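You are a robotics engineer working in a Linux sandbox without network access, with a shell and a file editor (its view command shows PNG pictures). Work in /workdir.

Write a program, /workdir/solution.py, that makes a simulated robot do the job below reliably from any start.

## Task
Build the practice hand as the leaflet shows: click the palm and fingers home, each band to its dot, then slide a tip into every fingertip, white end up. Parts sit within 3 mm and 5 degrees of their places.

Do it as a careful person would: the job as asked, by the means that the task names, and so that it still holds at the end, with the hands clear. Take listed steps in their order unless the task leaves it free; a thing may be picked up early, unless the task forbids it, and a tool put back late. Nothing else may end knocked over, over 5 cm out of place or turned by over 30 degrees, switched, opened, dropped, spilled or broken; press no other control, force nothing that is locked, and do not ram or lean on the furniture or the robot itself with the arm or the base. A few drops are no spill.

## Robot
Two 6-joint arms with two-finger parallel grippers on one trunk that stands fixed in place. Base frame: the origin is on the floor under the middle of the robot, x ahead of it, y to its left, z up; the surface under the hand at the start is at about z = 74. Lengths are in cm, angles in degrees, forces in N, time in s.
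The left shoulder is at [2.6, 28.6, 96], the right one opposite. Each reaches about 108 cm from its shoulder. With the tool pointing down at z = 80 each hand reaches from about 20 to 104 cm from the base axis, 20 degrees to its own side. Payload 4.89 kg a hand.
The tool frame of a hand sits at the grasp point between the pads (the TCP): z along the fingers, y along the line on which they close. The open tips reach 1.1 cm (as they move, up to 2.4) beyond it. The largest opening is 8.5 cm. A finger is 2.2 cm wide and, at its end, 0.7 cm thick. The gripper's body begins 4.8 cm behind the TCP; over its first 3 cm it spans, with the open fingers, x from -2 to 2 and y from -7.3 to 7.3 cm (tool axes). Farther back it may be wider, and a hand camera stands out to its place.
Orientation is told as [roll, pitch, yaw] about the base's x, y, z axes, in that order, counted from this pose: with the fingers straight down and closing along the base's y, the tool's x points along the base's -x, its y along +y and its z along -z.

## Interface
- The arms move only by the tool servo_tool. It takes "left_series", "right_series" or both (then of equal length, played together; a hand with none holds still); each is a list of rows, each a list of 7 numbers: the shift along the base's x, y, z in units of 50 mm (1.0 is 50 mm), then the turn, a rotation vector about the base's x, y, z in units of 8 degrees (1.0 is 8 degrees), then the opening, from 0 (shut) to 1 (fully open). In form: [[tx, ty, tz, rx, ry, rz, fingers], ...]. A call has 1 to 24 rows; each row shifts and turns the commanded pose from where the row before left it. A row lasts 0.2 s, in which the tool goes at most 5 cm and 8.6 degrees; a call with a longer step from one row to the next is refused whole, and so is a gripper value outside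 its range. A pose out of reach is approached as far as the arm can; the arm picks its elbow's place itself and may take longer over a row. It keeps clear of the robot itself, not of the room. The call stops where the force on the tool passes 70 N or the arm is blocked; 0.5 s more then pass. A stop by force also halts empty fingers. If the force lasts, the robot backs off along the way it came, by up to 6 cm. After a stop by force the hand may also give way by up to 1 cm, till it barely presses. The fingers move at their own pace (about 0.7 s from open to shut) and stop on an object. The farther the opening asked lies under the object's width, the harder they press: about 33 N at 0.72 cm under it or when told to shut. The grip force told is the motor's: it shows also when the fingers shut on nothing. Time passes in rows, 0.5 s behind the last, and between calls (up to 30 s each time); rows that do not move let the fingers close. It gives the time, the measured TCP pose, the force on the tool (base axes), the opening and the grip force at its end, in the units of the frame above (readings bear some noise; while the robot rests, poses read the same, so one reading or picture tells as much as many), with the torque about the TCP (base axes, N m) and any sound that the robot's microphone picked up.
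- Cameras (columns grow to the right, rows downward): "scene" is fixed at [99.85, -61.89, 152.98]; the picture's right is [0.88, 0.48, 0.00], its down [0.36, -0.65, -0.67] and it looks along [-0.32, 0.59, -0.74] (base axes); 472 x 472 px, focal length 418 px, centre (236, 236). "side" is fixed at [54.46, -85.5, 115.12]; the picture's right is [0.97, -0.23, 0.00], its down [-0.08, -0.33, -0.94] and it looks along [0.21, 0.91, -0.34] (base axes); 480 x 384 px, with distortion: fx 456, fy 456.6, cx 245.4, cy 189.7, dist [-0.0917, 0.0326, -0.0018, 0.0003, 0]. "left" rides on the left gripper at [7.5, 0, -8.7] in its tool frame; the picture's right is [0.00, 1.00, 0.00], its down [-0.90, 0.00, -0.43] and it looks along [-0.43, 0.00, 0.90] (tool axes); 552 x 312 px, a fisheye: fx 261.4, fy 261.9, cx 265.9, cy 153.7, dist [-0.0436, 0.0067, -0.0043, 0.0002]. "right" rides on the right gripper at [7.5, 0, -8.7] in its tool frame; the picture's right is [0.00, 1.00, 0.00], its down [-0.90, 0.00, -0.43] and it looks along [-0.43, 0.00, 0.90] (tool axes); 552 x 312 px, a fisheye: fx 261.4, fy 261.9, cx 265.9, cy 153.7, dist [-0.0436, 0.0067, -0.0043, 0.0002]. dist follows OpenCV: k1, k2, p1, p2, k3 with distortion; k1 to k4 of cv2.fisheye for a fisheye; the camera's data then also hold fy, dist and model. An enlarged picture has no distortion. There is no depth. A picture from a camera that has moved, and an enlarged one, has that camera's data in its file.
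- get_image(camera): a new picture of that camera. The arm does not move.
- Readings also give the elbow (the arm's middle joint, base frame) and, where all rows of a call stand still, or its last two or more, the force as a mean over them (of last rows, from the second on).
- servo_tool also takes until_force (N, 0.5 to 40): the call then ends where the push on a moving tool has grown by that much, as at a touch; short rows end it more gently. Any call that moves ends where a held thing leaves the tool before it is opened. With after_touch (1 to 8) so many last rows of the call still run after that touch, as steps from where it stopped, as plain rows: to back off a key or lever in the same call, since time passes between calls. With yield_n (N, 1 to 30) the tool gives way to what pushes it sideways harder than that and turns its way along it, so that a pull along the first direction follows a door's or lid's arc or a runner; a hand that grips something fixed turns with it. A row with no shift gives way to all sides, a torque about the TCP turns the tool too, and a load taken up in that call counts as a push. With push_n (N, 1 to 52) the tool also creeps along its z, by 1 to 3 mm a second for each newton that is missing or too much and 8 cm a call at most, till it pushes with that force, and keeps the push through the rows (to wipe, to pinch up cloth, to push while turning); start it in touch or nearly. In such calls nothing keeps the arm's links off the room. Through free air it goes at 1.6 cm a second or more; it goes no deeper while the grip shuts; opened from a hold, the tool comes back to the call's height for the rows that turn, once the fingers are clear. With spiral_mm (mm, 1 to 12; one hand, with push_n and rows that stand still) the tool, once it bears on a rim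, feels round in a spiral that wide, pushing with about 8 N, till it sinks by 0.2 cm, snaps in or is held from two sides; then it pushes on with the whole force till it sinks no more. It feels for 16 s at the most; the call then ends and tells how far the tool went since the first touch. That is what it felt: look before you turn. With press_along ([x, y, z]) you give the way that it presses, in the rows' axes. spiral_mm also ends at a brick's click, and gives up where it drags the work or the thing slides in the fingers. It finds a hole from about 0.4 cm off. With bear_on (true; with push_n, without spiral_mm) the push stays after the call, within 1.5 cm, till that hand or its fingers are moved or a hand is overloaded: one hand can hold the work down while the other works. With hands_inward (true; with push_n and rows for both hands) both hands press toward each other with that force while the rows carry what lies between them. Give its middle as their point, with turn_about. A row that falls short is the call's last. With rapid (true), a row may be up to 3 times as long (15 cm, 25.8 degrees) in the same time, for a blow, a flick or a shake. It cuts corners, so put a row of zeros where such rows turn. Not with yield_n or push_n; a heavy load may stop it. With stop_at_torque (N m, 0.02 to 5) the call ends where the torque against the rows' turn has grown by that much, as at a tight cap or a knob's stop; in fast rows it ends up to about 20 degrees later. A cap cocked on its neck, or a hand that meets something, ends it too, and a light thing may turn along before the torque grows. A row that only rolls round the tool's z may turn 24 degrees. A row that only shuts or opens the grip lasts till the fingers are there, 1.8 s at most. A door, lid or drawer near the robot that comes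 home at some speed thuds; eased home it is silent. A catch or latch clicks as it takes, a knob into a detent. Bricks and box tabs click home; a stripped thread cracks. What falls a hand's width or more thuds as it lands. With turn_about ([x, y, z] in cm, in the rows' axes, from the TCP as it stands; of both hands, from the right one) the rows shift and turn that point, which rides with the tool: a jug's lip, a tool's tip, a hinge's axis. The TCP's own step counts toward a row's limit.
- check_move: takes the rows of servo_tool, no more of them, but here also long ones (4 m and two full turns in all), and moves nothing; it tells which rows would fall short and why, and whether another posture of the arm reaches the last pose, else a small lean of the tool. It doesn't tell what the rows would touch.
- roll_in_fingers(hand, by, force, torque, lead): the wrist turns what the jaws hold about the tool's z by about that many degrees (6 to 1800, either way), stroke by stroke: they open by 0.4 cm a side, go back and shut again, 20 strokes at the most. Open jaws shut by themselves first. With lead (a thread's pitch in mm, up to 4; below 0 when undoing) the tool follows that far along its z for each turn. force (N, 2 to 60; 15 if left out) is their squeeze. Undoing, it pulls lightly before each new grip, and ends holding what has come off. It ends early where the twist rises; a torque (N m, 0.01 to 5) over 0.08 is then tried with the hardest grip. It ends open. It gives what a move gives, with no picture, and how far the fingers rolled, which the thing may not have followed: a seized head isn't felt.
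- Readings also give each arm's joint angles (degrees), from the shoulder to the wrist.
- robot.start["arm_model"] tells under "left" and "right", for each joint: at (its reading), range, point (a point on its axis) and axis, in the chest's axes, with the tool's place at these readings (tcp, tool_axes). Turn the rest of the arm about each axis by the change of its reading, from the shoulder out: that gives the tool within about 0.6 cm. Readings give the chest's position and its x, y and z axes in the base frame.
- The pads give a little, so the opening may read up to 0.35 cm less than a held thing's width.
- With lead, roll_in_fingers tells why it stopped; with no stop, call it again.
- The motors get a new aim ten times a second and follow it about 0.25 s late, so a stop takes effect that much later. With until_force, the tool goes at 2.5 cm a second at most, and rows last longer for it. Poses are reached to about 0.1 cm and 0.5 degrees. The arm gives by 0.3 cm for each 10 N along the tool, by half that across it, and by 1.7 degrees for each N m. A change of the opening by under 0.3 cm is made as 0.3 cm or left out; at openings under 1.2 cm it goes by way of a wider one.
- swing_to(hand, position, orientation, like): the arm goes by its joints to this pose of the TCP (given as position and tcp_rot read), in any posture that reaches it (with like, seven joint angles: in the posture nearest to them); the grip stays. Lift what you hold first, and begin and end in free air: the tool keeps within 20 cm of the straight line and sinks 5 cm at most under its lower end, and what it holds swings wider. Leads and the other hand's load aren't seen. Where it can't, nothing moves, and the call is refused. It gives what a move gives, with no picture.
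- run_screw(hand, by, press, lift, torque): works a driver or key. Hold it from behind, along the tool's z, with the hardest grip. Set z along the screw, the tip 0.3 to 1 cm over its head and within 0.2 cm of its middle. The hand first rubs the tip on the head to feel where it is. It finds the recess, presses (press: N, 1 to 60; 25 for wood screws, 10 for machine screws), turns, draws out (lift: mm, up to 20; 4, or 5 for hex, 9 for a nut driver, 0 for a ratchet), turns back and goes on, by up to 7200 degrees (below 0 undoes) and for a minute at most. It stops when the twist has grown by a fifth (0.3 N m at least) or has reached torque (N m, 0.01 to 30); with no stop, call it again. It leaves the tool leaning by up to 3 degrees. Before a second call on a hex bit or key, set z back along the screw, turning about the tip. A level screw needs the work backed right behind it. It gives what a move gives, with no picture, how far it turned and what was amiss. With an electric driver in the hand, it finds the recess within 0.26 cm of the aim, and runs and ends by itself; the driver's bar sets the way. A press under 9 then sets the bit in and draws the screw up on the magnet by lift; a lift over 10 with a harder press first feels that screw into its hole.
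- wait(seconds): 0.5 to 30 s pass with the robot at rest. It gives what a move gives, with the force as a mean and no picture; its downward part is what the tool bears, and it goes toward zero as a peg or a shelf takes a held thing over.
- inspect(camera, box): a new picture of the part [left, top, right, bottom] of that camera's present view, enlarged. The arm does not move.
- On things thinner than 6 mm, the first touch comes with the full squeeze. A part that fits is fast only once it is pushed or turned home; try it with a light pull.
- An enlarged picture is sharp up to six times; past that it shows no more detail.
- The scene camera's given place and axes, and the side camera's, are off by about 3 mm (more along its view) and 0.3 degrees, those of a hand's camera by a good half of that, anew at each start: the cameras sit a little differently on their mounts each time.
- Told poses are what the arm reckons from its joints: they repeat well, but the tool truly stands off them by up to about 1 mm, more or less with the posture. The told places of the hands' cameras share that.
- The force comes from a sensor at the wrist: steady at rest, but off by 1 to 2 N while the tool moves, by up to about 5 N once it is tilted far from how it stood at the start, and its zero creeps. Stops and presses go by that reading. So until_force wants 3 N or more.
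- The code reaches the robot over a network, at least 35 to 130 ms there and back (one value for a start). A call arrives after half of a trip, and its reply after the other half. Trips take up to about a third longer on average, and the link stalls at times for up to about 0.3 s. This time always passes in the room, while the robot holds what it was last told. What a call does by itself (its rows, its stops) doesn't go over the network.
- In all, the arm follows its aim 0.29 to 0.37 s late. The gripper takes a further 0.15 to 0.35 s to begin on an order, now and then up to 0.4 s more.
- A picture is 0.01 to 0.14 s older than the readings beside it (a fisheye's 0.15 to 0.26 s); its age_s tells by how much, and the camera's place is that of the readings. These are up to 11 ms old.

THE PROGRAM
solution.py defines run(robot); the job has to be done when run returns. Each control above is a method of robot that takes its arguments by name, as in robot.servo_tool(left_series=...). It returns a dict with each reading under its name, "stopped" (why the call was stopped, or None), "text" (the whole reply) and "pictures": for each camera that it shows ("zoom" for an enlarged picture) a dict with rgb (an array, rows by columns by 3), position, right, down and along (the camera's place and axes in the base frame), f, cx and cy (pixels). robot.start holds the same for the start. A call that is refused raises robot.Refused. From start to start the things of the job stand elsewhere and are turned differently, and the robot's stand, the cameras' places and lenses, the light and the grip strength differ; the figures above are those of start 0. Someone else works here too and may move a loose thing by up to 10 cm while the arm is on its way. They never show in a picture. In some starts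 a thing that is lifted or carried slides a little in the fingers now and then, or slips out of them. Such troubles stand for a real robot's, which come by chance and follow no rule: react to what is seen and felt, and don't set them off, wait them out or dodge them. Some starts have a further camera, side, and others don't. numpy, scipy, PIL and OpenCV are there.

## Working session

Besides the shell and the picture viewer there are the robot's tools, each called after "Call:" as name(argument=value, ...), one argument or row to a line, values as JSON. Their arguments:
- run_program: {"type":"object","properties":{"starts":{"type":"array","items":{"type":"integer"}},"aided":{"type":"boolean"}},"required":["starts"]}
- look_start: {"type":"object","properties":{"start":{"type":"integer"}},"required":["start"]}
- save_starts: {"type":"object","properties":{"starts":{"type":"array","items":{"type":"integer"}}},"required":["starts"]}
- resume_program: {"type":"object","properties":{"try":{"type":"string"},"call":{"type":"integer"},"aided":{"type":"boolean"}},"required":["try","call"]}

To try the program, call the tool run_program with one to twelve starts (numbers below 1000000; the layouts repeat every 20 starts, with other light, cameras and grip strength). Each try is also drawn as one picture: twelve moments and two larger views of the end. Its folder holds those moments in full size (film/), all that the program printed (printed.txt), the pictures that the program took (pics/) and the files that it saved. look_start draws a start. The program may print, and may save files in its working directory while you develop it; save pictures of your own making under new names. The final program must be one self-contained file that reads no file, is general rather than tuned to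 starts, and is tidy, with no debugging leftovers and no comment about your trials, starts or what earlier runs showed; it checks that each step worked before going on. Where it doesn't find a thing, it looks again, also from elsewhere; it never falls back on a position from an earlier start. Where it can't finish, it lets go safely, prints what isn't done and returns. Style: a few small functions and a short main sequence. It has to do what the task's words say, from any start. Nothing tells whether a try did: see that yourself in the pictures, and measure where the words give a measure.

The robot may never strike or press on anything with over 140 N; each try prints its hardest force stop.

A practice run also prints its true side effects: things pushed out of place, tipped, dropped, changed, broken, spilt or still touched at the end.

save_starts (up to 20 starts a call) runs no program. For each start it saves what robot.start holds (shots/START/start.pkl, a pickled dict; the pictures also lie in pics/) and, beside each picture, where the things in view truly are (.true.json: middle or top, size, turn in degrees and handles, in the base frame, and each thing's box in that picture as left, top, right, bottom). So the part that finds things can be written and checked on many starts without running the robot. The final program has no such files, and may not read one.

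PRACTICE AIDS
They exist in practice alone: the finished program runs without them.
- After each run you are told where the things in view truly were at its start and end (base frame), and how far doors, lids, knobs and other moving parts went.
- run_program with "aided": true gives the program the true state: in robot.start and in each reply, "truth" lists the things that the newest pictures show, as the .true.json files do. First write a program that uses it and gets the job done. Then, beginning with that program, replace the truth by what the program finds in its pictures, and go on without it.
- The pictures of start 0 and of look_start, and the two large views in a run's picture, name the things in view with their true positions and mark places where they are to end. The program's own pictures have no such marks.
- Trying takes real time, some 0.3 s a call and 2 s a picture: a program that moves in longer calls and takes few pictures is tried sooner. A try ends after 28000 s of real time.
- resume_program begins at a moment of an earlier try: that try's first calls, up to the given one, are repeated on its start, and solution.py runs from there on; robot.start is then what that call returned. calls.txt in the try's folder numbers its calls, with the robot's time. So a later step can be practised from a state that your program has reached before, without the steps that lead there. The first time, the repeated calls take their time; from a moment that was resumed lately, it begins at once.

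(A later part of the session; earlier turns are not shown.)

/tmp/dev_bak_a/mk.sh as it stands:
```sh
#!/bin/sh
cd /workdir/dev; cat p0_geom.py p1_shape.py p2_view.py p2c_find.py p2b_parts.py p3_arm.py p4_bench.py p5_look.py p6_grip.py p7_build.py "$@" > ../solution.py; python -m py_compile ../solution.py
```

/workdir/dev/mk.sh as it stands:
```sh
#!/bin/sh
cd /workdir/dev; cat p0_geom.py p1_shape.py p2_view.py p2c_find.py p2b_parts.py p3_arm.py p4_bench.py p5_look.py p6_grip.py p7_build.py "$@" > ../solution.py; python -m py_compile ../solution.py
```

```bash
cd /workdir; grep -n -i -E "fell short|not stayed|built" runs/045_start186/log.txt | head -20; wc -l runs/045_start186/log.txt
```

```text
19:[13] check_built/sideways merit 0.83 moved [-0.01  0.02 -0.01] [-0.  0. -0.] []
20:[14] check_built/sideways merit 0.86 moved [-0.02 -0.03  0.02] [-0. -0. -0.] []
21:[15] check_built merit 0.79 moved [0.03 0.05 0.01] [ 0.09 -0.16  0.43] []
35:palm: the right hand did not get to its place (it fell short)
49:[33] check_built/sideways merit 0.88 moved [-0.01  0.01 -0.01] [ 0. -0.  0.] []
50:[34] check_built/sideways merit 0.83 moved [-0.02 -0.01  0.05] [-0.  0. -0.] []
51:[35] check_built merit 0.70 moved [-0.01 -0.    0.03] [0.01 0.14 0.  ] []
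77:[52] check_built/sideways merit 0.79 moved [0.02 0.   0.02] [ 0. -0. -0.] []
78:[53] check_built/sideways merit 0.74 moved [-0.01 -0.01  0.04] [ 0. -0. -0.] []
79:[54] check_built merit 0.80 moved [ 0.02 -0.02  0.  ] [-0.05 -0.16  0.01] []
99:[67] check_built/sideways merit 0.65 moved [-0.02  0.02  0.07] [ 0. -0. -0.] []
100:[68] check_built/sideways merit 0.73 moved [-0.01 -0.03  0.03] [-0. -0.  0.] []
101:[69] check_built merit 0.88 moved [ 0.03  0.02 -0.  ] [ 0.18 -0.27  0.36] []
121:[82] check_built/sideways merit 0.86 moved [-0.01  0.01  0.06] [-0. -0. -0.] []
122:[83] check_built/sideways merit 0.73 moved [-0.01 -0.03  0.05] [-0. -0.  0.] []
123:[84] check_built merit 0.93 moved [0.01 0.01 0.  ] [ 0.03 -0.07  0.11] []
143:[97] check_built/sideways merit 0.70 moved [-0.01 -0.02  0.09] [-0. -0.  0.] []
144:[98] check_built/sideways merit 0.71 moved [-0.   -0.02  0.02] [-0. -0.  0.] []
145:[99] check_built merit 0.90 moved [ 0.02  0.02 -0.01] [ 0.02 -0.1  -0.3 ] []
165:[112] check_built/sideways merit 0.75 moved [0.01 0.01 0.09] [-0. -0.  0.] []
385 runs/045_start186/log.txt
```

```bash
cd /workdir; sed -n 22,48p runs/045_start186/log.txt | cut -c1-220; echo ...; sed -n 270,385p runs/045_start186/log.txt | cut -c1-200
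```

```text
===== palm
[16] pick/examine merit 0.82 moved [ 0.    0.04 -0.05] [ 0.1  -0.11 -0.09] []
[17] pick/take/sideways merit 0.93 moved [-0.   -0.    0.04] [-0. -0.  0.] []
  t230 pick/take/creep left 12 {'until_force': 5} went [-0.98 -0.11 -3.38] at [72.49 27.69 78.34] F [-0.4  0.   0.6] open 6.47 0.1 
  t232 pick/take left 2 {} went [0.03 0.03 0.04] at [72.52 27.72 78.38] F [-0.7  0.4  3.1] open 4.39 32.3 
[18] pick/lift/check_hold/sideways merit 0.85 moved [ 0.04 -0.02 -0.23] [-0. -0. -0.] [4.39]
[19] hand_over/check_hold/sideways merit 0.80 moved [ 0.06 -0.2  -0.1 ] [-0. -0. -0.] [4.36]
[20] hand_over/take/settle merit 0.77 moved [ 0.01 -0.07 -0.04] [-0.52 -0.1  -0.84] [4.36]
[21] hand_over/take/settle merit 0.77 moved [ 0.01 -0.16  0.05] [-0.52 -0.1  -0.84] [4.36]
[22] hand_over/take/sideways merit 0.75 moved [ 0.01 -0.01  0.02] [ 0. -0.  0.] [4.36]
  t263 hand_over/take/creep right 12 {'until_force': 5} went [ 0.    2.43 -2.6 ] at [ 59.97 -11.15  89.51] F [-1.7  0.8 -0.6] open 4.59 0.0 
  t265 hand_over/take right 2 {} went [ 0.01 -0.05  0.07] at [ 59.98 -11.2   89.58] F [-1.2  1.4  1.1] open 3.14 33.7 
[23] hand_over/check_hold/sideways merit 0.76 moved [-0.01  0.08 -0.05] [ 0. -0.  0.] [2.64]
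palm: the right hand did not get to its place (it fell short)
[24] recover/follow_stand merit 0.76 moved [ 0.02 -0.01 -0.01] [ 0.    0.   -0.02] [2.64]
[25] insert/measure/measure/sideways merit 0.73 moved [ 0.01  0.01 -0.01] [ 0. -0.  0.] [2.64]
[26] insert/measure/measure/sideways merit 0.77 moved [ 0.04 -0.05  0.01] [ 0. -0. -0.] [2.64]
[27] insert/measure/measure/settle merit 0.75 moved [-0.05 -0.02 -0.02] [-0.1  -0.4   0.15] [2.64]
[28] insert/measure/measure/settle merit 0.75 moved [-0.05 -0.02 -0.02] [-0.1  -0.4   0.15] [2.64]
  t321 insert/creep right 20 {'until_force': 4} went [ 5.99  0.05 -0.36] at [68.36 -0.61 89.86] F [-0.2 -0.9 -0.9] open 3.07 34.9 
[29] insert/measure/measure/sideways merit 0.87 moved [ 0.01  0.01 -0.02] [ 0. -0.  0.] [3.14]
[30] insert/measure/measure/sideways merit 0.82 moved [-0.01 -0.02  0.03] [ 0.  0. -0.] [3.14]
[31] insert/measure/measure/settle merit 0.75 moved [-0.02  0.01  0.01] [ 0.01  0.1  -0.23] [3.14]
[32] insert/measure/measure/settle merit 0.75 moved [-0.02  0.01  0.01] [ 0.01  0.1  -0.23] [3.14]
  t329 insert right 24 {'until_force': 4} went [-0.02 -0.11 -3.05] at [68.33 -0.73 86.76] F [ 0.4 -1.   2.2] open 3.14 34.8 
  t331 insert/push right 8 {'push_n': 10, 'press_along': [0, 0, -1]} went [ 0.02  0.02 -0.01] at [68.35 -0.71 86.75] F [-0.2 -1.1  9. ] open 3.14 35.0 
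  t333 click_home/push right 8 {'push_n': 24, 'press_along': [0, 0, -1]} went [ 0.    0.02 -0.08] at [68.35 -0.69 86.67] F [-3.1 -2.8 20.3] open 3.14 34.9 heard: snap
...
[183] insert/measure/measure/sideways merit 0.93 moved [-0.02  0.07 -0.08] [-0. -0. -0.] [0.2]
[184] insert/measure/measure/sideways merit 0.63 moved [0.03 0.02 0.01] [-0. -0. -0.] [0.2]
[185] insert/measure/measure/settle merit 0.80 moved [-0.    0.05 -0.01] [0.04 0.   0.  ] [0.2]
[186] insert/measure/measure/settle merit 0.80 moved [0.   0.08 0.09] [-2.96  0.01  0.  ] [0.2]
  t1301 insert left 14 {'until_force': 4} went [ 0.25  0.06 -1.57] at [68.04 -2.51 98.07] F [-0.5 -0.2  0.9] open 0.2 28.8 
  t1303 insert/push left 8 {'push_n': 5, 'press_along': [0, 0, -1]} went [ 0.    0.   -0.02] at [68.04 -2.51 98.05] F [-0.6 -0.2  4.8] open 0.2 28.5 
[187] check_built/sideways merit 0.89 moved [ 0.01  0.09 -0.08] [ 0. -0. -0.] []
[188] check_built/sideways merit 0.60 moved [0.02 0.02 0.02] [-0. -0. -0.] []
[189] check_built merit 0.71 moved [-0. -0.  0.] [-0.46  0.39  1.43] []
===== tip 5
[190] pick/examine merit 0.94 moved [-0.05  0.01  0.01] [ 1.46 -0.7  -0.12] []
[191] pick/take/sideways merit 0.92 moved [ 0.01  0.02 -0.01] [-0.  0. -0.] []
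  t1391 pick/take/creep left 12 {'until_force': 5} went [ 0.88  0.55 -3.06] at [59.08  3.98 76.65] F [ 0.7 -0.3  1.1] open 2.21 0.4 stopped in row 12 (left hand): FORCE's line, as far along as the too
[192] pick/lift/check_hold/sideways merit 0.84 moved [ 0.02 -0.04 -0.  ] [-0.  0. -0.] [1.09]
[193] hand_over/check_hold/sideways merit 0.77 moved [ 0.01  0.04 -0.05] [-0. -0. -0.] [1.09]
[194] hand_over/take/settle merit 0.73 moved [ 0.02  0.   -0.07] [-0.72  1.79 -2.55] [1.09]
[195] hand_over/take/settle merit 0.77 moved [0.03 0.07 0.04] [ 0.3  -2.63  2.84] [1.09]
[196] hand_over/take/sideways merit 0.63 moved [-0.    0.04  0.02] [-0.  0. -0.] [1.09]
  t1421 hand_over/take/creep right 12 {'until_force': 5} went [ 0.14  2.06 -2.87] at [57.39 -2.88 88.1 ] F [-0.7  0.4 -0.3] open 1.32 0.0 
  t1423 hand_over/take right 2 {} went [ 0.   -0.02 -0.07] at [57.39 -2.9  88.03] F [-0.5 -0.3 -0.4] open 0.2 29.0 
  t1449 insert/measure right 2 {} went [0. 0. 0.] at [ 63.52   0.07 100.95] F [-0.5  0.3  0.2] open 0.0 28.4 
DROP tip 5
tip 5: it has slipped out
[197] recover/follow_stand merit 0.71 moved [0.01 0.01 0.01] [-0.    0.   -0.06] []
[198] pick/examine merit 0.52 moved [-0.01 -0.01 -0.1 ] [2.96 7.27 2.13] []
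[199] pick/examine merit 0.53 moved [ 0.15  0.2  -0.24] [6.09 0.16 5.52] []
[200] pick/examine merit 0.67 moved [0.1  0.13 0.1 ] [-115.24   36.21 -132.99] []
[201] pick/examine merit 0.77 moved [-0.06 -0.12 -0.11] [ 2.34  6.35 -0.17] []
[202] pick/take/sideways merit 0.74 moved [-0.    0.02 -0.06] [-0. -0.  0.] []
  t1523 pick/take/creep right 12 {'until_force': 5} went [-0.21 -0.01 -3.5 ] at [ 61.3  -10.18  76.55] F [-0.3  0.1  0.4] open 1.29 0.2 
  t1525 pick/take right 2 {} went [-0.01  0.    0.01] at [ 61.29 -10.18  76.56] F [-0.3  0.   0.2] open 0.2 28.0 
[203] hand_over/take/settle merit 0.71 moved [-0.01 -0.01  0.02] [-0.19  0.   -0.07] [0.2]
[204] hand_over/take/settle merit 0.57 moved [ 0.1  -0.2  -0.26] [3.37 0.   1.26] [0.2]
[205] hand_over/take/sideways merit 0.73 moved [-0.02  0.01 -0.03] [ 0.  0. -0.] [0.2]
  t1558 hand_over/take/creep left 12 {'until_force': 5} went [ 0.85 -2.48 -2.32] at [56.98  1.9  83.83] F [0.4 1.2 0.5] open 1.32 0.0 
  t1560 hand_over/take left 2 {} went [0. 0. 0.] at [56.98  1.9  83.83] F [0.5 1.  0.4] open 0.2 28.6 
[206] insert/measure/measure/sideways merit 0.76 moved [ 0.05  0.04 -0.04] [ 0. -0.  0.] [0.2]
[207] insert/measure/measure/sideways merit 0.87 moved [0.09 0.03 0.01] [-0. -0.  0.] [0.2]
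[208] insert/measure/measure/settle merit 0.72 moved [ 0.   -0.02  0.05] [ 1.32  0.01 -0.  ] [0.2]
[209] insert/measure/measure/settle merit 0.75 moved [ 0.   -0.02  0.05] [ 1.61  0.01 -0.  ] [0.2]
  t1589 insert/creep left 20 {'until_force': 4} went [ 5.85 -0.04 -0.35] at [ 67.85   0.19 100.25] F [ 0.2 -1.1  0.8] open 0.2 28.6 
[210] insert/measure/measure/sideways merit 0.92 moved [-0.02  0.08 -0.05] [-0. -0. -0.] [0.2]
[211] insert/measure/measure/sideways merit 0.54 moved [-0.01 -0.04  0.06] [-0. -0.  0.] [0.2]
[212] insert/measure/measure/settle merit 0.81 moved [-0.    0.01  0.02] [-1.64  0.   -0.  ] [0.2]
[213] insert/measure/measure/settle merit 0.80 moved [-0.   -0.02  0.02] [ 1.36 -0.    0.01] [0.2]
  t1596 insert left 17 {'until_force': 4} went [ 0.15 -0.07 -1.57] at [68.    0.1  98.69] F [ 0.4 -0.5  1.9] open 0.2 28.7 
  t1598 insert/push left 8 {'push_n': 5, 'press_along': [0, 0, -1]} went [ 0.   -0.03 -0.06] at [68.    0.07 98.63] F [-0.4 -0.3  6.4] open 0.2 28.7 
[214] check_built/sideways merit 0.86 moved [ 0.01  0.06 -0.05] [0. 0. 0.] []
[215] check_built/sideways merit 0.52 moved [ 0.02 -0.02  0.04] [-0. -0.  0.] []
[216] check_built merit 0.57 moved [-0.01  0.03  0.78] [-0.59  1.19  2.17] []
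[217] check_built/sideways merit 0.87 moved [ 0.    0.06 -0.05] [0. 0. 0.] []
[218] check_built/sideways merit 0.51 moved [-0.06 -0.03  0.08] [ 0.  0. -0.] []
[219] check_built merit 0.58 moved [-0.04  0.02  0.78] [-0.03  0.31  0.36] []
[220] check_built/sideways merit 0.85 moved [ 0.01  0.07 -0.06] [-0.  0.  0.] []
[221] check_built/sideways merit 0.74 moved [ 0.06  0.14 -0.04] [-0. -0. -0.] []
[222] check_built merit 0.57 moved [-0.02 -0.11  0.64] [ 1.45 -0.03  1.1 ] []
tip 5: it has not stayed in its place
[223] recover/follow_stand merit 0.72 moved [ 0.01 -0.01  0.  ] [-0.    0.   -0.08] []
[224] pick/examine merit 0.59 moved [0.02 0.13 0.05] [-1.08  0.43 -3.5 ] []
[225] pick/examine merit 0.57 moved [-0.01  0.12  0.59] [-0.77  1.09 -3.24] []
[226] pick/take/sideways merit 0.70 moved [-0.01  0.17 -0.09] [-0. -0. -0.] []
  t1664 pick/take/creep left 12 {'until_force': 5} went [ 0.    0.02 -3.5 ] at [68.04  0.25 99.29] F [ 0.2 -0.4  1.5] open 1.29 0.0 
  t1666 pick/take left 2 {} went [0. 0. 0.] at [68.04  0.25 99.29] F [ 0.4 -0.7  1.6] open 0.2 28.9 
[227] insert/measure/measure/sideways merit 0.22 moved [ 0.02 -0.04 -0.05] [-0. -0. -0.] [0.2]
[228] insert/measure/measure/sideways merit 0.91 moved [ 0.07  0.09 -0.04] [ 0. -0.  0.] [0.2]
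[229] insert/measure/measure/settle merit 0.71 moved [-0.   -0.28 -0.04] [-1.09  0.01  0.  ] [0.2]
[230] insert/measure/measure/settle merit 0.73 moved [ 0.    0.09 -0.06] [-3.23  0.02  0.01] [0.2]
  t1686 insert/creep left 20 {'until_force': 4} went [ 5.76  0.04 -0.38] at [67.78  0.42 99.86] F [-2.3 -1.6  2.5] open 0.2 28.0 
[231] insert/measure/measure/sideways merit 0.84 moved [-0.02 -0.02 -0.06] [ 0. -0. -0.] [0.2]
[232] insert/measure/measure/sideways merit 0.53 moved [ 0.05  0.05 -0.01] [-0. -0. -0.] [0.2]
[233] insert/measure/measure/settle merit 0.50 moved [ 0.    0.37 -0.19] [ 2.85 -0.    0.  ] [0.2]
[234] insert/measure/measure/settle merit 0.71 moved [ 0.   -0.04 -0.09] [ 2.21 -0.    0.  ] [0.2]
  t1703 insert left 64 {'until_force': 4} went [-0.06 -0.12 -1.  ] at [67.73  0.32 98.85] F [-1.5 -1.  -0.5] open 0.2 28.7 stopped in row 15 (left hand): FORCE's line, as far along as the tool got
  t1705 insert/push left 8 {'push_n': 5, 'press_along': [0, 0, -1]} went [ 0.01 -0.04 -0.29] at [67.74  0.28 98.56] F [-3.6 -2.4  2.9] open 0.2 29.1 
[235] check_built/sideways merit 0.83 moved [-0.01 -0.06 -0.1 ] [-0. -0. -0.] []
[236] check_built/sideways merit 0.76 moved [ 0.04  0.03 -0.  ] [-0. -0.  0.] []
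[237] check_built merit 0.04 moved [ 0.   -0.01 -0.12] [ 1.14 -0.43 -1.06] []
[238] check_built/sideways merit 0.84 moved [-0.01 -0.06 -0.1 ] [-0. -0. -0.] []
[239] check_built/sideways merit 0.54 moved [-0.05 -0.03  0.07] [0. 0. 0.] []
[240] check_built merit 0.03 moved [ 0.   -0.1   0.76] [-2.33 -0.52  0.69] []
[241] check_built/sideways merit 0.82 moved [-0.01 -0.07 -0.1 ] [-0. -0. -0.] []
[242] check_built/sideways merit 0.88 moved [ 0.07  0.12 -0.05] [-0. -0. -0.] []
[243] check_built merit 0.18 moved [ 0.03 -0.19 -0.13] [-1.87 -1.   -0.92] []
tip 5: it has not stayed in its place
[244] recover/follow_stand merit 0.71 moved [ 0.01 -0.    0.  ] [-0.    0.   -0.16] []
[245] pick/examine merit 0.88 moved [-0.01 -0.03  0.04] [ 5.32 -3.76 -2.23] []
[246] pick/take/sideways merit 0.88 moved [-0.06  0.02 -0.01] [-0. -0.  0.] []
  t1799 pick/take/creep right 12 {'until_force': 5} went [ 1.84 -0.5  -2.61] at [60.93 -5.73 76.54] F [ 0.1 -1.4  1.9] open 1.58 0.1 stopped in row 12 (right hand): FORCE's line, as far along as the t
[247] pick/lift/check_hold/sideways merit 0.91 moved [-0.03  0.04 -0.01] [-0. -0. -0.] [1.09]
  t1811 hand_over right 66 {} went [-0.03  0.    7.31] at [60.93 -5.72 87.88] F [ 0.8 -1.5  1.1] open 0.76 0.1 stopped in row 4 (right hand): the held thing left the tool; the commanded pose is now th
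tip 5: the right hand did not get to its place (stopped in row 4 (right hand): the held thing left the tool; the commanded pose is now the measured one)
[248] recover/follow_stand merit 0.71 moved [ 0.03 -0.01  0.  ] [ 0.   -0.   -0.23] []
[249] pick/examine merit 0.87 moved [ 0.01  0.03 -0.05] [-0.34 -2.77  0.52] []
[250] pick/take/sideways merit 0.92 moved [ 0.01  0.02 -0.02] [ 0. -0. -0.] []
  t1882 pick/take/creep right 12 {'until_force': 5} went [-0.75 -0.84 -3.05] at [ 71.01 -14.69  76.57] F [-0.2 -0.2  4.2] open 2.21 0.6 
[251] pick/lift/check_hold/sideways merit 0.63 moved [-0.04 -0.04  0.05] [ 0. -0. -0.] [1.09]
[252] hand_over/check_hold/sideways merit 0.65 moved [0.04 0.02 0.04] [ 0.  0. -0.] [1.09]
[253] hand_over/take/settle merit 0.75 moved [-0.02  0.03  0.01] [ 0.86  0.64 -3.31] [1.09]
[254] hand_over/take/settle merit 0.77 moved [-0.02  0.06  0.  ] [ 1.79  0.05 -3.71] [1.09]
[255] hand_over/take/sideways merit 0.67 moved [-0.03  0.   -0.02] [-0. -0. -0.] [1.09]
  t1918 hand_over/take/creep left 12 {'until_force': 5} went [ 0.88 -2.04 -2.75] at [57.08  1.85 84.03] F [0.6 0.5 0.2] open 1.29 0.1 
  t1920 hand_over/take left 2 {} went [ 0.01  0.   -0.01] at [57.09  1.85 84.02] F [ 0.4  0.6 -0.1] open 0.2 28.2 
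[256] insert/measure/measure/sideways merit 0.40 moved [ 0.05  0.05 -0.03] [ 0. -0. -0.] [0.2]
[257] insert/measure/measure/sideways merit 0.88 moved [ 0.13  0.05 -0.01] [-0. -0.  0.] [0.2]
[258] insert/measure/measure/settle merit 0.81 moved [ 0.   -0.13 -0.22] [-0.  0.  0.] [0.2]
[259] insert/measure/measure/settle merit 0.81 moved [-0.   -0.01  0.02] [-0.05  0.    0.  ] [0.2]
  t1962 insert/creep left 20 {'until_force': 4} went [ 5.98 -0.08 -0.38] at [ 67.93   0.15 100.47] F [-0.5 -0.8  1.5] open 0.2 28.5 
[260] insert/measure/measure/sideways merit 0.92 moved [-0.02  0.05 -0.06] [ 0. -0. -0.] [0.2]
[261] insert/measure/measure/sideways merit 0.54 moved [-0.02 -0.03  0.07] [-0.  0.  0.] [0.2]
[262] insert/measure/measure/settle merit 0.72 moved [-0.    0.02  0.  ] [-0.45  0.    0.  ] [0.2]
[263] insert/measure/measure/settle merit 0.72 moved [-0.    0.02  0.  ] [-0.45  0.    0.  ] [0.2]
  t1968 insert left 14 {'until_force': 4} went [ 0.15  0.06 -1.54] at [68.07  0.21 98.94] F [-0.5 -1.   1.5] open 0.2 28.4 
  t1970 insert/push left 8 {'push_n': 5, 'press_along': [0, 0, -1]} went [ 0.   -0.01 -0.12] at [68.07  0.2  98.82] F [-0.4 -0.9  5.7] open 0.2 28.5 
[264] check_built/sideways merit 0.81 moved [ 0.03  0.09 -0.08] [0. 0. 0.] []
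[265] check_built/sideways merit 0.50 moved [ 0.01 -0.01  0.04] [-0. -0. -0.] []
[266] check_built merit 0.75 moved [-0.05 -0.    0.01] [-0.4   1.1   1.88] []
```

```bash
cd /workdir/dev; cat p7_build.py
```

```text
# ---------------------------------------------------------------- picking up and handing over


def creep(arm, target, force, step=0.3):
    """Go straight to a pose in short rows; tells whether the hand met something on the way."""
    return bool(arm.move(target, step, until_force=force))


def part_view(bench, arm, name, T):
    shape = shape_of(name)
    return bench.view(arm, apply(T, shape.middle), 2 * shape.radius + 2)


def sideways(shape, T, view, others):
    """How far across a view's line of sight a thing at about pose T really stands, and the merit of that."""
    line = unit(apply(T, shape.middle) - view.pose[:3, 3])
    steps = np.mgrid[-0.3:0.31:0.06, -0.3:0.31:0.06].reshape(2, -1).T @ view.pose[:3, :2].T
    scores = colour_match(shape, T, [view], others, steps) - 0.2 * np.linalg.norm(steps, axis=1)
    starts = [T, shift(steps[scores.argmax()]) @ T, fit(shape, T, [view], (0.4, 0.3), (0.1, 0.01), others)[0]]
    seen, merit = recognise(shape, starts, [view], others, spread=(0.1, 0.01), coarse=())
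    step = gap(T, seen)[0]
    return step - (step @ line) * line, merit


def flat_in_jaws(arm, view):
    """The pose in the hand of a plate held by its faces: midway between the dark pads in the hand's own view."""
    lattice = np.mgrid[1.1:1.2, -0.9:0.9:0.005, 0.5:2.1:0.2].T[:, :, 0]
    pixels = view.project(apply(arm.tool, lattice)).astype(np.float32)
    slope = np.gradient(cv2.remap(cv2.GaussianBlur(view.image, (0, 0), 1), pixels, None, cv2.INTER_CUBIC).mean((0, 2)))
    apart = round((arm.opening + 0.26) / 0.005)
    y = lattice[0, (np.minimum(slope[:-apart], 0) * np.maximum(slope[apart:], 0)).argmin() + apart // 2, 1]
    normal, up = np.sign(arm.in_hand[1, 0]) * Y, unit(arm.in_hand[:3, 2] * [1, 0, 1])
    return pose(np.array([normal, np.cross(up, normal), up]).T, [arm.in_hand[0, 3], y, arm.in_hand[2, 3]])


def slipped_poses(arm, shape, views, others):
    """The likeliest poses of a held part that has slid in the jaws or swung there, mostly as its weight turns it."""
    lever = apply(arm.tool @ arm.in_hand, shape.middle) - apply(arm.tool, 1.5 * Z)
    sense = np.copysign(1, np.cross(lever, -Z) @ arm.tool[:3, 1])
    slides = np.mgrid[-1.2:1.21:0.12, 0:1, -1.2:1.7:0.12].reshape(3, -1).T
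    shifts, tries = slides @ arm.tool[:3, :3].T, []
    for swing in sense * np.arange(-24, 61, 3):
        T = arm.tool @ shift(1.5 * Z) @ turn(Y, swing) @ shift(-1.5 * Z) @ arm.in_hand
        scores = np.mean([edge_match(shape, T, view, others, shifts) for view in views], 0)
        scores = scores * colour_match(shape, T, views, others, shifts) ** 0.5 - 0.04 * np.linalg.norm(slides, axis=1)
        tries.append((scores.max() - 0.0007 * abs(swing), shift(shifts[scores.argmax()]) @ T))
    return best_of(tries, 3)


def settle(arm, views, others):
    """Note how the held part sits in the jaws; the hand's own view comes first."""
    shape, spread, twists = arm.load(), (0.2, 0.2, 0.2, 2.0, 2.0, 5.0), (0, -7, 7) if arm.holds in FINGERS else (0,)
    if arm.width < 0.5:
        arm.in_hand, views, spread = flat_in_jaws(arm, views[0]), views[1:], (0.003, 0.2, 0.2, 2.0, 0.02, 0.02)
    T, merit = recognise(shape, [arm.tool @ arm.in_hand], views, others, twists, spread, coarse=())
    starts = slipped_poses(arm, shape, views, others)
    slid, slid_merit = recognise(shape, starts, views, others, twists, spread, coarse=())
    if max(merit, slid_merit) < 0.4:
        raise Trouble("it does not sit in the jaws as it should")
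    arm.in_hand = inverse(arm.tool) @ (slid if slid_merit > merit + 0.015 else T)


def check_hold(bench, arm):
    """Make sure that a hand still holds its part and, unless its camera sees that edge-on, how."""
    arm.rest()
    if arm.is_empty():
        raise Trouble("it has slipped out")
    if arm.width > 0.5:
        T = arm.tool @ arm.in_hand
        view, others = part_view(bench, arm, arm.holds, T), nearby(bench, arm.holds, T)
        step, merit = sideways(arm.load(), T, view, others)
        if merit < 0.35 or size(step) > 0.4:
            settle(arm, [view], others)


def present_grip(arm):
    return Grip(inverse(arm.in_hand), arm.opening, min(WIDEST, arm.width + 1.1), 0.0, False)


def take(bench, arm, name, grip, T):
    """Bring a hand to a part at about pose T, look once more, and shut the jaws on it."""
    arm.set_grip(grip.opening)
    bench.go(arm, T @ grip.tool @ shift(0, 0, -STANDOFF))
    arm.rest()
    giver, shape, view = bench.other(arm), shape_of(name), part_view(bench, arm, name, T)
    if giver.holds:
        settle(giver, [part_view(bench, giver, name, T), view], nearby(bench, name, T))
        shape, T = giver.load(), giver.tool @ giver.in_hand
        if hands_apart(present_grip(giver), grip) < -0.1:
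            raise Trouble("it has shifted in the jaws")
    step, merit = sideways(shape, T, view, nearby(bench, name, T))
    if merit < 0.4 and not giver.holds:
        raise Trouble("it is no longer where it was")
    T = shift(step * (merit > 0.3)) @ T
    target = T @ grip.tool
    arm.move(target @ shift(0, 0, 1.5 - STANDOFF), 1.0)
    creep(arm, target, 5)
    arrived = size(gap(arm.tool, target)[0]) < 0.45
    if arrived:  # a hard squeeze on its edges would flick a tip away
        arm.set_grip(grip.width - 0.27 if name in TIPS and grip.width > 1 else 0)
    if not arrived or not (grip.width + arm.grip) / 2 < arm.opening < grip.width + 0.5:
        arm.set_grip(grip.opening)
        arm.move(target @ shift(0, 0, -STANDOFF), 1.0)
        raise Trouble("the jaws missed it" if arrived else "something is in the way of the jaws")
    arm.holds, arm.in_hand, arm.width = name, inverse(arm.tool) @ T, grip.width


def let_go(arm, back=STANDOFF):
    """Open the jaws a little and draw them off."""
    arm.set_grip(min(WIDEST, arm.width + 1.1))
    arm.holds = None
    arm.move(arm.tool @ shift(0, 0, -back), 1.0)


def shove(bench, name):
    """Move a part that no grip fits on away from what is round it."""
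    arm, T, step = next(shoves(bench, name), [None] * 3)
    if arm is None:
        raise Trouble("no grip fits on it, and there is no room to shove it")
    bench.park(bench.other(arm))
    arm.set_grip(0)
    bench.go(arm, shift(0, 0, 3) @ T)
    touched = creep(arm, shift(0, 0, -0.4 * (name in TIPS)) @ T, 3, 0.15)
    if name in TIPS:
        arm.play([arm.row()] * 3 + [arm.row(step / 20)] * 20, push_n=3, press_along=[0, 0, -1])
    elif not touched:
        creep(arm, shift(step) @ T, 6)
    bench.places[name] = shift(step * 0.7) @ bench.places[name]
    arm.move(shift(3 * Z - 0.3 * unit(step)) @ arm.tool, 1.0)


def lies_flat(shape, T, view):
    """Whether a view shows a board on the table at pose T, or crept a little from there."""
    spread, creeps = (1, 1, 0.05, 0.1, 0.1, 4), [(0, 0), (0.6, 0), (-0.6, 0), (0, 0.6), (0, -0.6)]
    starts = [T, *(fit(shape, T @ shift(x, y, 0), [view], (0.5, 0.35), spread)[0] for x, y in creeps)]
    return recognise(shape, starts, [view], spread=spread, coarse=())[1] > 0.55


def lift(bench, arm, seat):
    """Raise a part that has just been gripped. If it catches in its seat and takes the board along,
    set that down and shake the part free."""
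    low, board = arm.tool, "right board" if arm.holds in TIPS else "left board"
    for shake in (0, 0.1, 0.2, 0.3):
        arm.move(shift(0, 0, 4) @ low, 0.7)
        arm.rest()
        if (seat is None or arm.is_empty()
                or lies_flat(SHAPES[board], bench.places[board], bench.view(arm, seat[:3, 3], 14))):
            return check_hold(bench, arm)
        creep(arm, low, 4)
        arm.play([arm.row(shake * way) for way in (X, -X, -X, X, Y, -Y, -Y, Y)])
    let_go(arm)
    raise Trouble("its board comes up with it")


def pick(bench, name):
    """Find a part and lift it; gives the arm that holds it."""
    for _ in range(3):
        find(bench, name)
        _, arm, grip = best_pick(bench, name)
        if arm:
            break
        shove(bench, name)
    else:
        raise Trouble("no grip fits on it")
    bench.park(bench.other(arm))
    take(bench, arm, name, grip, bench.places[name])
    lift(bench, arm, seat_of(bench, name, bench.places.pop(name)))
    return arm


def meeting(bench, giver, grip):
    """A pose of the held part at which the other hand can take it with a grip, or None."""
    taker, held = bench.other(giver), inverse(giver.in_hand)
    one, two = held[:3, 2], grip.tool[:3, 2]
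    across, up = giver.outward * unit(two - one), -unit(one + two)
    level = pose(np.array([np.cross(across, up), across, up]), 0) @ shift(-(held[:3, 3] + grip.tool[:3, 3]) / 2)
    points = bench.obstacles()
    choices = itertools.product((8, 11, 14), (0, 7), (9, 13, 18, 24), (0, 25, -25), (0, -20))
    for before, aside, height, yaw, pitch in sorted(choices, key=lambda c: np.abs(c) @ [2, 0.5, 1, 0.3, 0.3]):
        spot = shift(bench.centre[0] - before, bench.centre[1] / 2 - aside, TABLE + height)
        T = spot @ turn(Z, yaw) @ turn(Y, pitch) @ level
        hands = [(giver, giver.boxes(), T @ held),
                 *((taker, hand_boxes(grip.opening), T @ grip.tool @ shift(0, 0, -back)) for back in (0, STANDOFF))]
        if (all(bench.room(boxes, tool, points) > BERTH and bench.reaches(arm, tool) for arm, boxes, tool in hands)
                and bench.apart(giver, T @ held, T @ grip.tool)):
            return T
    return None


def hand_over(bench, giver):
    """Let the other hand take the part with a more useful grip; gives that arm."""
    taker, name = bench.other(giver), giver.holds
    held = present_grip(giver)
    for _, grip in ranked_grips(bench, taker, name, [hands_apart(held, g) - 0.1 for g in grips_of(name)])[:60]:
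        T = meeting(bench, giver, grip)
        if T is not None:
            break
    else:
        put_down(bench, giver)
        raise Trouble("the other hand cannot take it")
    bench.park(taker)
    bench.go(giver, T @ held.tool)
    check_hold(bench, giver)
    take(bench, taker, name, grip, giver.tool @ giver.in_hand)
    let_go(giver, STANDOFF + 2)
    check_hold(bench, taker)
    return taker


def put_down(bench, arm):
    """Lay the held part on a free spot before the stand, coming from so high that it may hang any way."""
    points, boxes, height = bench.obstacles(arm), arm.boxes(), 2 * shape_of(arm.holds).radius + 3
    spots = [shift(bench.centre + [x, y, height]) @ turn(Z, yaw) @ DOWN
             for x in (-13, -10) for y in (0, 6, -6, 12, -12) for yaw in (0, 90, -90)]
    spots = [(box_gap(boxes, shift(0, 0, 4 - height) @ T, points), T) for T in spots if bench.reaches(arm, T)]
    for T in best_of(spots, 1):
        bench.go(arm, T)
    creep(arm, shift(0, 0, TABLE + 2.4 - arm.tool[2, 3]) @ arm.tool, 4, 0.2)
    bench.places[arm.holds] = arm.tool @ arm.in_hand
    let_go(arm)


# ---------------------------------------------------------------- building in


def joint_views(bench, arm, name, shape, T, point, width):
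    """This hand's and the other's picture of a part at about pose T, each set right by what takes the part."""
    base = goal_of(bench, name)[1]
    views = [bench.view(a, point, width) for a in (arm, bench.other(arm))]
    others, merits = nearby(bench, base, bench.places[base]) + [(shape, T)], []
    for view in views:
        step, merit = sideways(shape_of(base), bench.places[base], view, others)
        view.pose = shift(-step * (merit > 0.4)) @ view.pose
        merits.append(merit)
    if max(merits) < 0.45:
        raise Trouble(f"the {base} is not where it was")
    return views


def measure(bench, arm, point, width):
    """See with both hands' cameras how the held part stands to its place."""
    arm.rest()
    if arm.is_empty():
        raise Trouble("it has slipped out")
    T = arm.tool @ arm.in_hand
    settle(arm, joint_views(bench, arm, arm.holds, arm.load(), T, point, width), nearby(bench, arm.holds, T))


def push(arm, force):
    arm.play([arm.row()] * 8, push_n=force, press_along=[0, 0, -1])


def sink(arm, level, force):
    """Push the held part on down, past whatever catches lightly; tells whether the hand gets to a level."""
    while True:
        before = arm.tool[2, 3]
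        push(arm, force)
        left = arm.tool[2, 3] - level
        if left < 0.35 or before - arm.tool[2, 3] < 0.15:
            return left < 0.35


def can_build(bench, arm):
    return build_merit(bench, arm, arm.holds, inverse(arm.in_hand), arm.width, bench.obstacles(), spare=0) > 0


def is_home(T, goal):
    return size(gap(T, goal)[0]) < 0.22 and angle(T[:3, 2], goal[:3, 2]) < 4


def insert(bench, arm, attempt):
    """Bring the held part before its place, line it up and push it in."""
    name, observer, arm.heard = arm.holds, bench.other(arm), ""
    (goal, base, depth), mouth = goal_of(bench, name), mouth_of(bench, name)
    width = 14 if base == "stand" else 9 if base == "palm" else 7

    def tool_at(ahead, height):
        return goal @ shift(-ahead, 0, height) @ inverse(arm.in_hand)

    bench.park(observer)
    bench.go(arm, tool_at(AHEAD, depth + 1.5))
    bearing = -(45, 25, 65)[attempt % 3] * observer.outward
    if not bench.aim(observer, mouth, 34, (bearing, 65), nearby(bench, name, goal)):
        raise Trouble("the other hand cannot watch")
    measure(bench, arm, mouth + goal[:3, :3] @ [-AHEAD / 2, 0, 2], width + 8)
    if not can_build(bench, arm):
        raise Trouble("it has slid too far in the jaws")
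    arm.move(tool_at(AHEAD, depth + 1.2), 0.5)
    bed = 0.15 * (name in TIPS)  # a tip comes down just off the nail bed and then slides along it
    blocked = creep(arm, tool_at(bed, depth + 0.7), 4)
    for lean in () if blocked else (0.3, 0.6, 0.9):
        measure(bench, arm, mouth, width)
        over, home = tool_at(-lean * bed, depth + 0.25), tool_at(-0.2 * bed, 0)
        arm.follow(arm.line(arm.tool, over, 0.1) + arm.line(over, home, 0.15), until_force=4)
        if sink(arm, home[2, 3], 10 if name in RUBBER else 5):
            return
        arm.move(shift(0, 0, max(0.4, gap(arm.tool, tool_at(0, depth + 0.7))[0][2])) @ arm.tool, 0.4)
        arm.move(shift(-bed * goal[:3, 0]) @ arm.tool)
    arm.move(shift(0.5 * Z - AHEAD * goal[:3, 0]) @ arm.tool, 0.7)
    raise Trouble("it does not go in")


def click_home(bench, arm):
    """Push a rubber part that sits in its place till it snaps: in the grip, and failing that from above."""
    name, goal = arm.holds, goal_of(bench, arm.holds)[0]
    for force in (24, 30):
        if "snap" not in arm.heard:
            push(arm, force)
    top = apply(goal, shape_of(name).corners)[:, 2].max()
    upright = shift(*goal[:2, 3], top + pad_reach(0)) @ turn(Z, heading(arm.tool[:3, 1]) - 90) @ DOWN
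    let_go(arm)
    if "snap" not in arm.heard:
        bench.go(arm, shift(0, 0, 2) @ upright)
        arm.set_grip(0)
        creep(arm, shift(0, 0, -0.3) @ upright, 4, 0.15)
        push(arm, 38)
        arm.move(shift(0, 0, 4) @ upright, 1.0)


def check_built(bench, name, arm):
    """Look at a part that has been let go in its place; if it is not home, note it as loose."""
    shape, goal, mouth = shape_of(name), goal_of(bench, name)[0], mouth_of(bench, name)
    others = nearby(bench, name, goal)
    for wish in (None, 10, 70):
        if wish:
            bench.aim(bench.other(arm), mouth, 34, (wish * arm.outward, 65), others)
        arm.rest()
        views = joint_views(bench, arm, name, shape, goal, mouth + Z, 14 if name in ("cuff", "palm") else 9)
        starts = [goal @ shift(0, 0, z) for z in (0, 0.4, 0.8)]
        T, merit = recognise(shape, starts, views, others, spread=(0.2, 2.0), coarse=())
        if merit > 0.45 and is_home(T, goal) or "snap" in arm.heard:
            bench.places[name], bench.built[name] = goal, goal_of(bench, name)[1]
            return
    if merit > 0.45:
        bench.places[name] = T
    raise Trouble("it has not stayed in its place")


# ---------------------------------------------------------------- the job


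def recover(bench, regrip):
    """After a mishap: see what the hands still hold and where the stand is. With regrip, a held part is put down."""
    for arm in (bench.left, bench.right):
        if arm.holds:
            arm.rest()
            if arm.is_empty():
                arm.holds = None
            elif regrip:
                put_down(bench, arm)
    free, busy = (bench.right, bench.left) if bench.left.holds else (bench.left, bench.right)
    bench.park(free)
    bench.park(busy)
    follow_stand(bench, free)


def next_tip(bench):
    """The tip to take next: one that needs no handing over, and of those the farthest to the right."""
    loose = [name for name in TIPS if name not in bench.built]
    known = sorted((name for name in loose if name in bench.places), key=lambda name: bench.places[name][1, 3])
    return next((name for name in known if best_pick(bench, name)[0] > 1.5), (known or loose)[0])


def fetch(bench, name):
    """Get a part into a hand that can build it in; gives that arm."""
    arm = next((arm for arm in (bench.left, bench.right) if arm.holds), None) or pick(bench, name)
    for passes in itertools.count():
        if can_build(bench, arm):
            return arm
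        if passes == 5:
            put_down(bench, arm)
            raise Trouble("no hand gets a good grip on it")
        arm = hand_over(bench, arm)


def install(bench, name):
    """Put a part in its place, starting afresh after each mishap."""
    for attempt in range(15):
        try:
            if attempt:
                recover(bench, regrip=attempt % 3 == 0 and name not in TIPS)
            arm = fetch(bench, name)
            insert(bench, arm, attempt)
            if name in RUBBER:
                click_home(bench, arm)
            else:
                let_go(arm)
            return check_built(bench, name, arm)
        except Trouble as trouble:
            print(f"{name}: {trouble}")
    raise Trouble(f"the {name} could not be put in")


def stand_clear(bench):
    """Let go of what a hand may still hold, and take both hands away."""
    for arm in sorted((bench.left, bench.right), key=lambda arm: bool(arm.holds)):
        try:
            if arm.holds:
                put_down(bench, arm)
            bench.park(arm)
        except Trouble as trouble:
            print(trouble)


def run(robot):
    bench = Bench(robot)
    try:
        find_stand(bench)
        survey(bench, 1, ["palm", "cuff", *FINGERS])
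        survey(bench, -1, TIPS)
        for name in ("cuff", "palm", *FINGERS):
            install(bench, name)
        for _ in TIPS:
            install(bench, next_tip(bench))
    except Trouble as trouble:
        print(f"{trouble}; not done:", ", ".join(name for name in PARTS if name not in bench.built))
    stand_clear(bench)
```

```bash
cd /workdir/dev; ./mk.sh; wc ../solution.py; cp ../solution.py /workdir/dev/clean_v2.py; grep -n -E "open\(|np\.save|imwrite|pickle|DROP|truth" ../solution.py; head -30 ../solution.py
```

```text
 1683 11270 84223 ../solution.py
"""Builds the practice hand: cuff, palm, fingers and tips.

Parts are found by fitting their shapes to the hand cameras' pictures. Each is picked up, passed between the hands
until one has a grip that can build it in, lined up by both cameras, pushed home by force and then looked at.
"""
import collections
import copy
import functools
import itertools

import cv2
import numpy as np
from scipy.spatial import KDTree
from scipy.spatial.transform import Rotation

# ---------------------------------------------------------------- poses (4 x 4, cm)

X, Y, Z = np.eye(3)


def unit(v):
    v = np.asarray(v, float)
    return v / np.maximum(np.linalg.norm(v, axis=-1, keepdims=True), 1e-12)


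def pose(rotation, position):
    T = np.eye(4)
    T[:3, :3], T[:3, 3] = rotation, position
    return T
```

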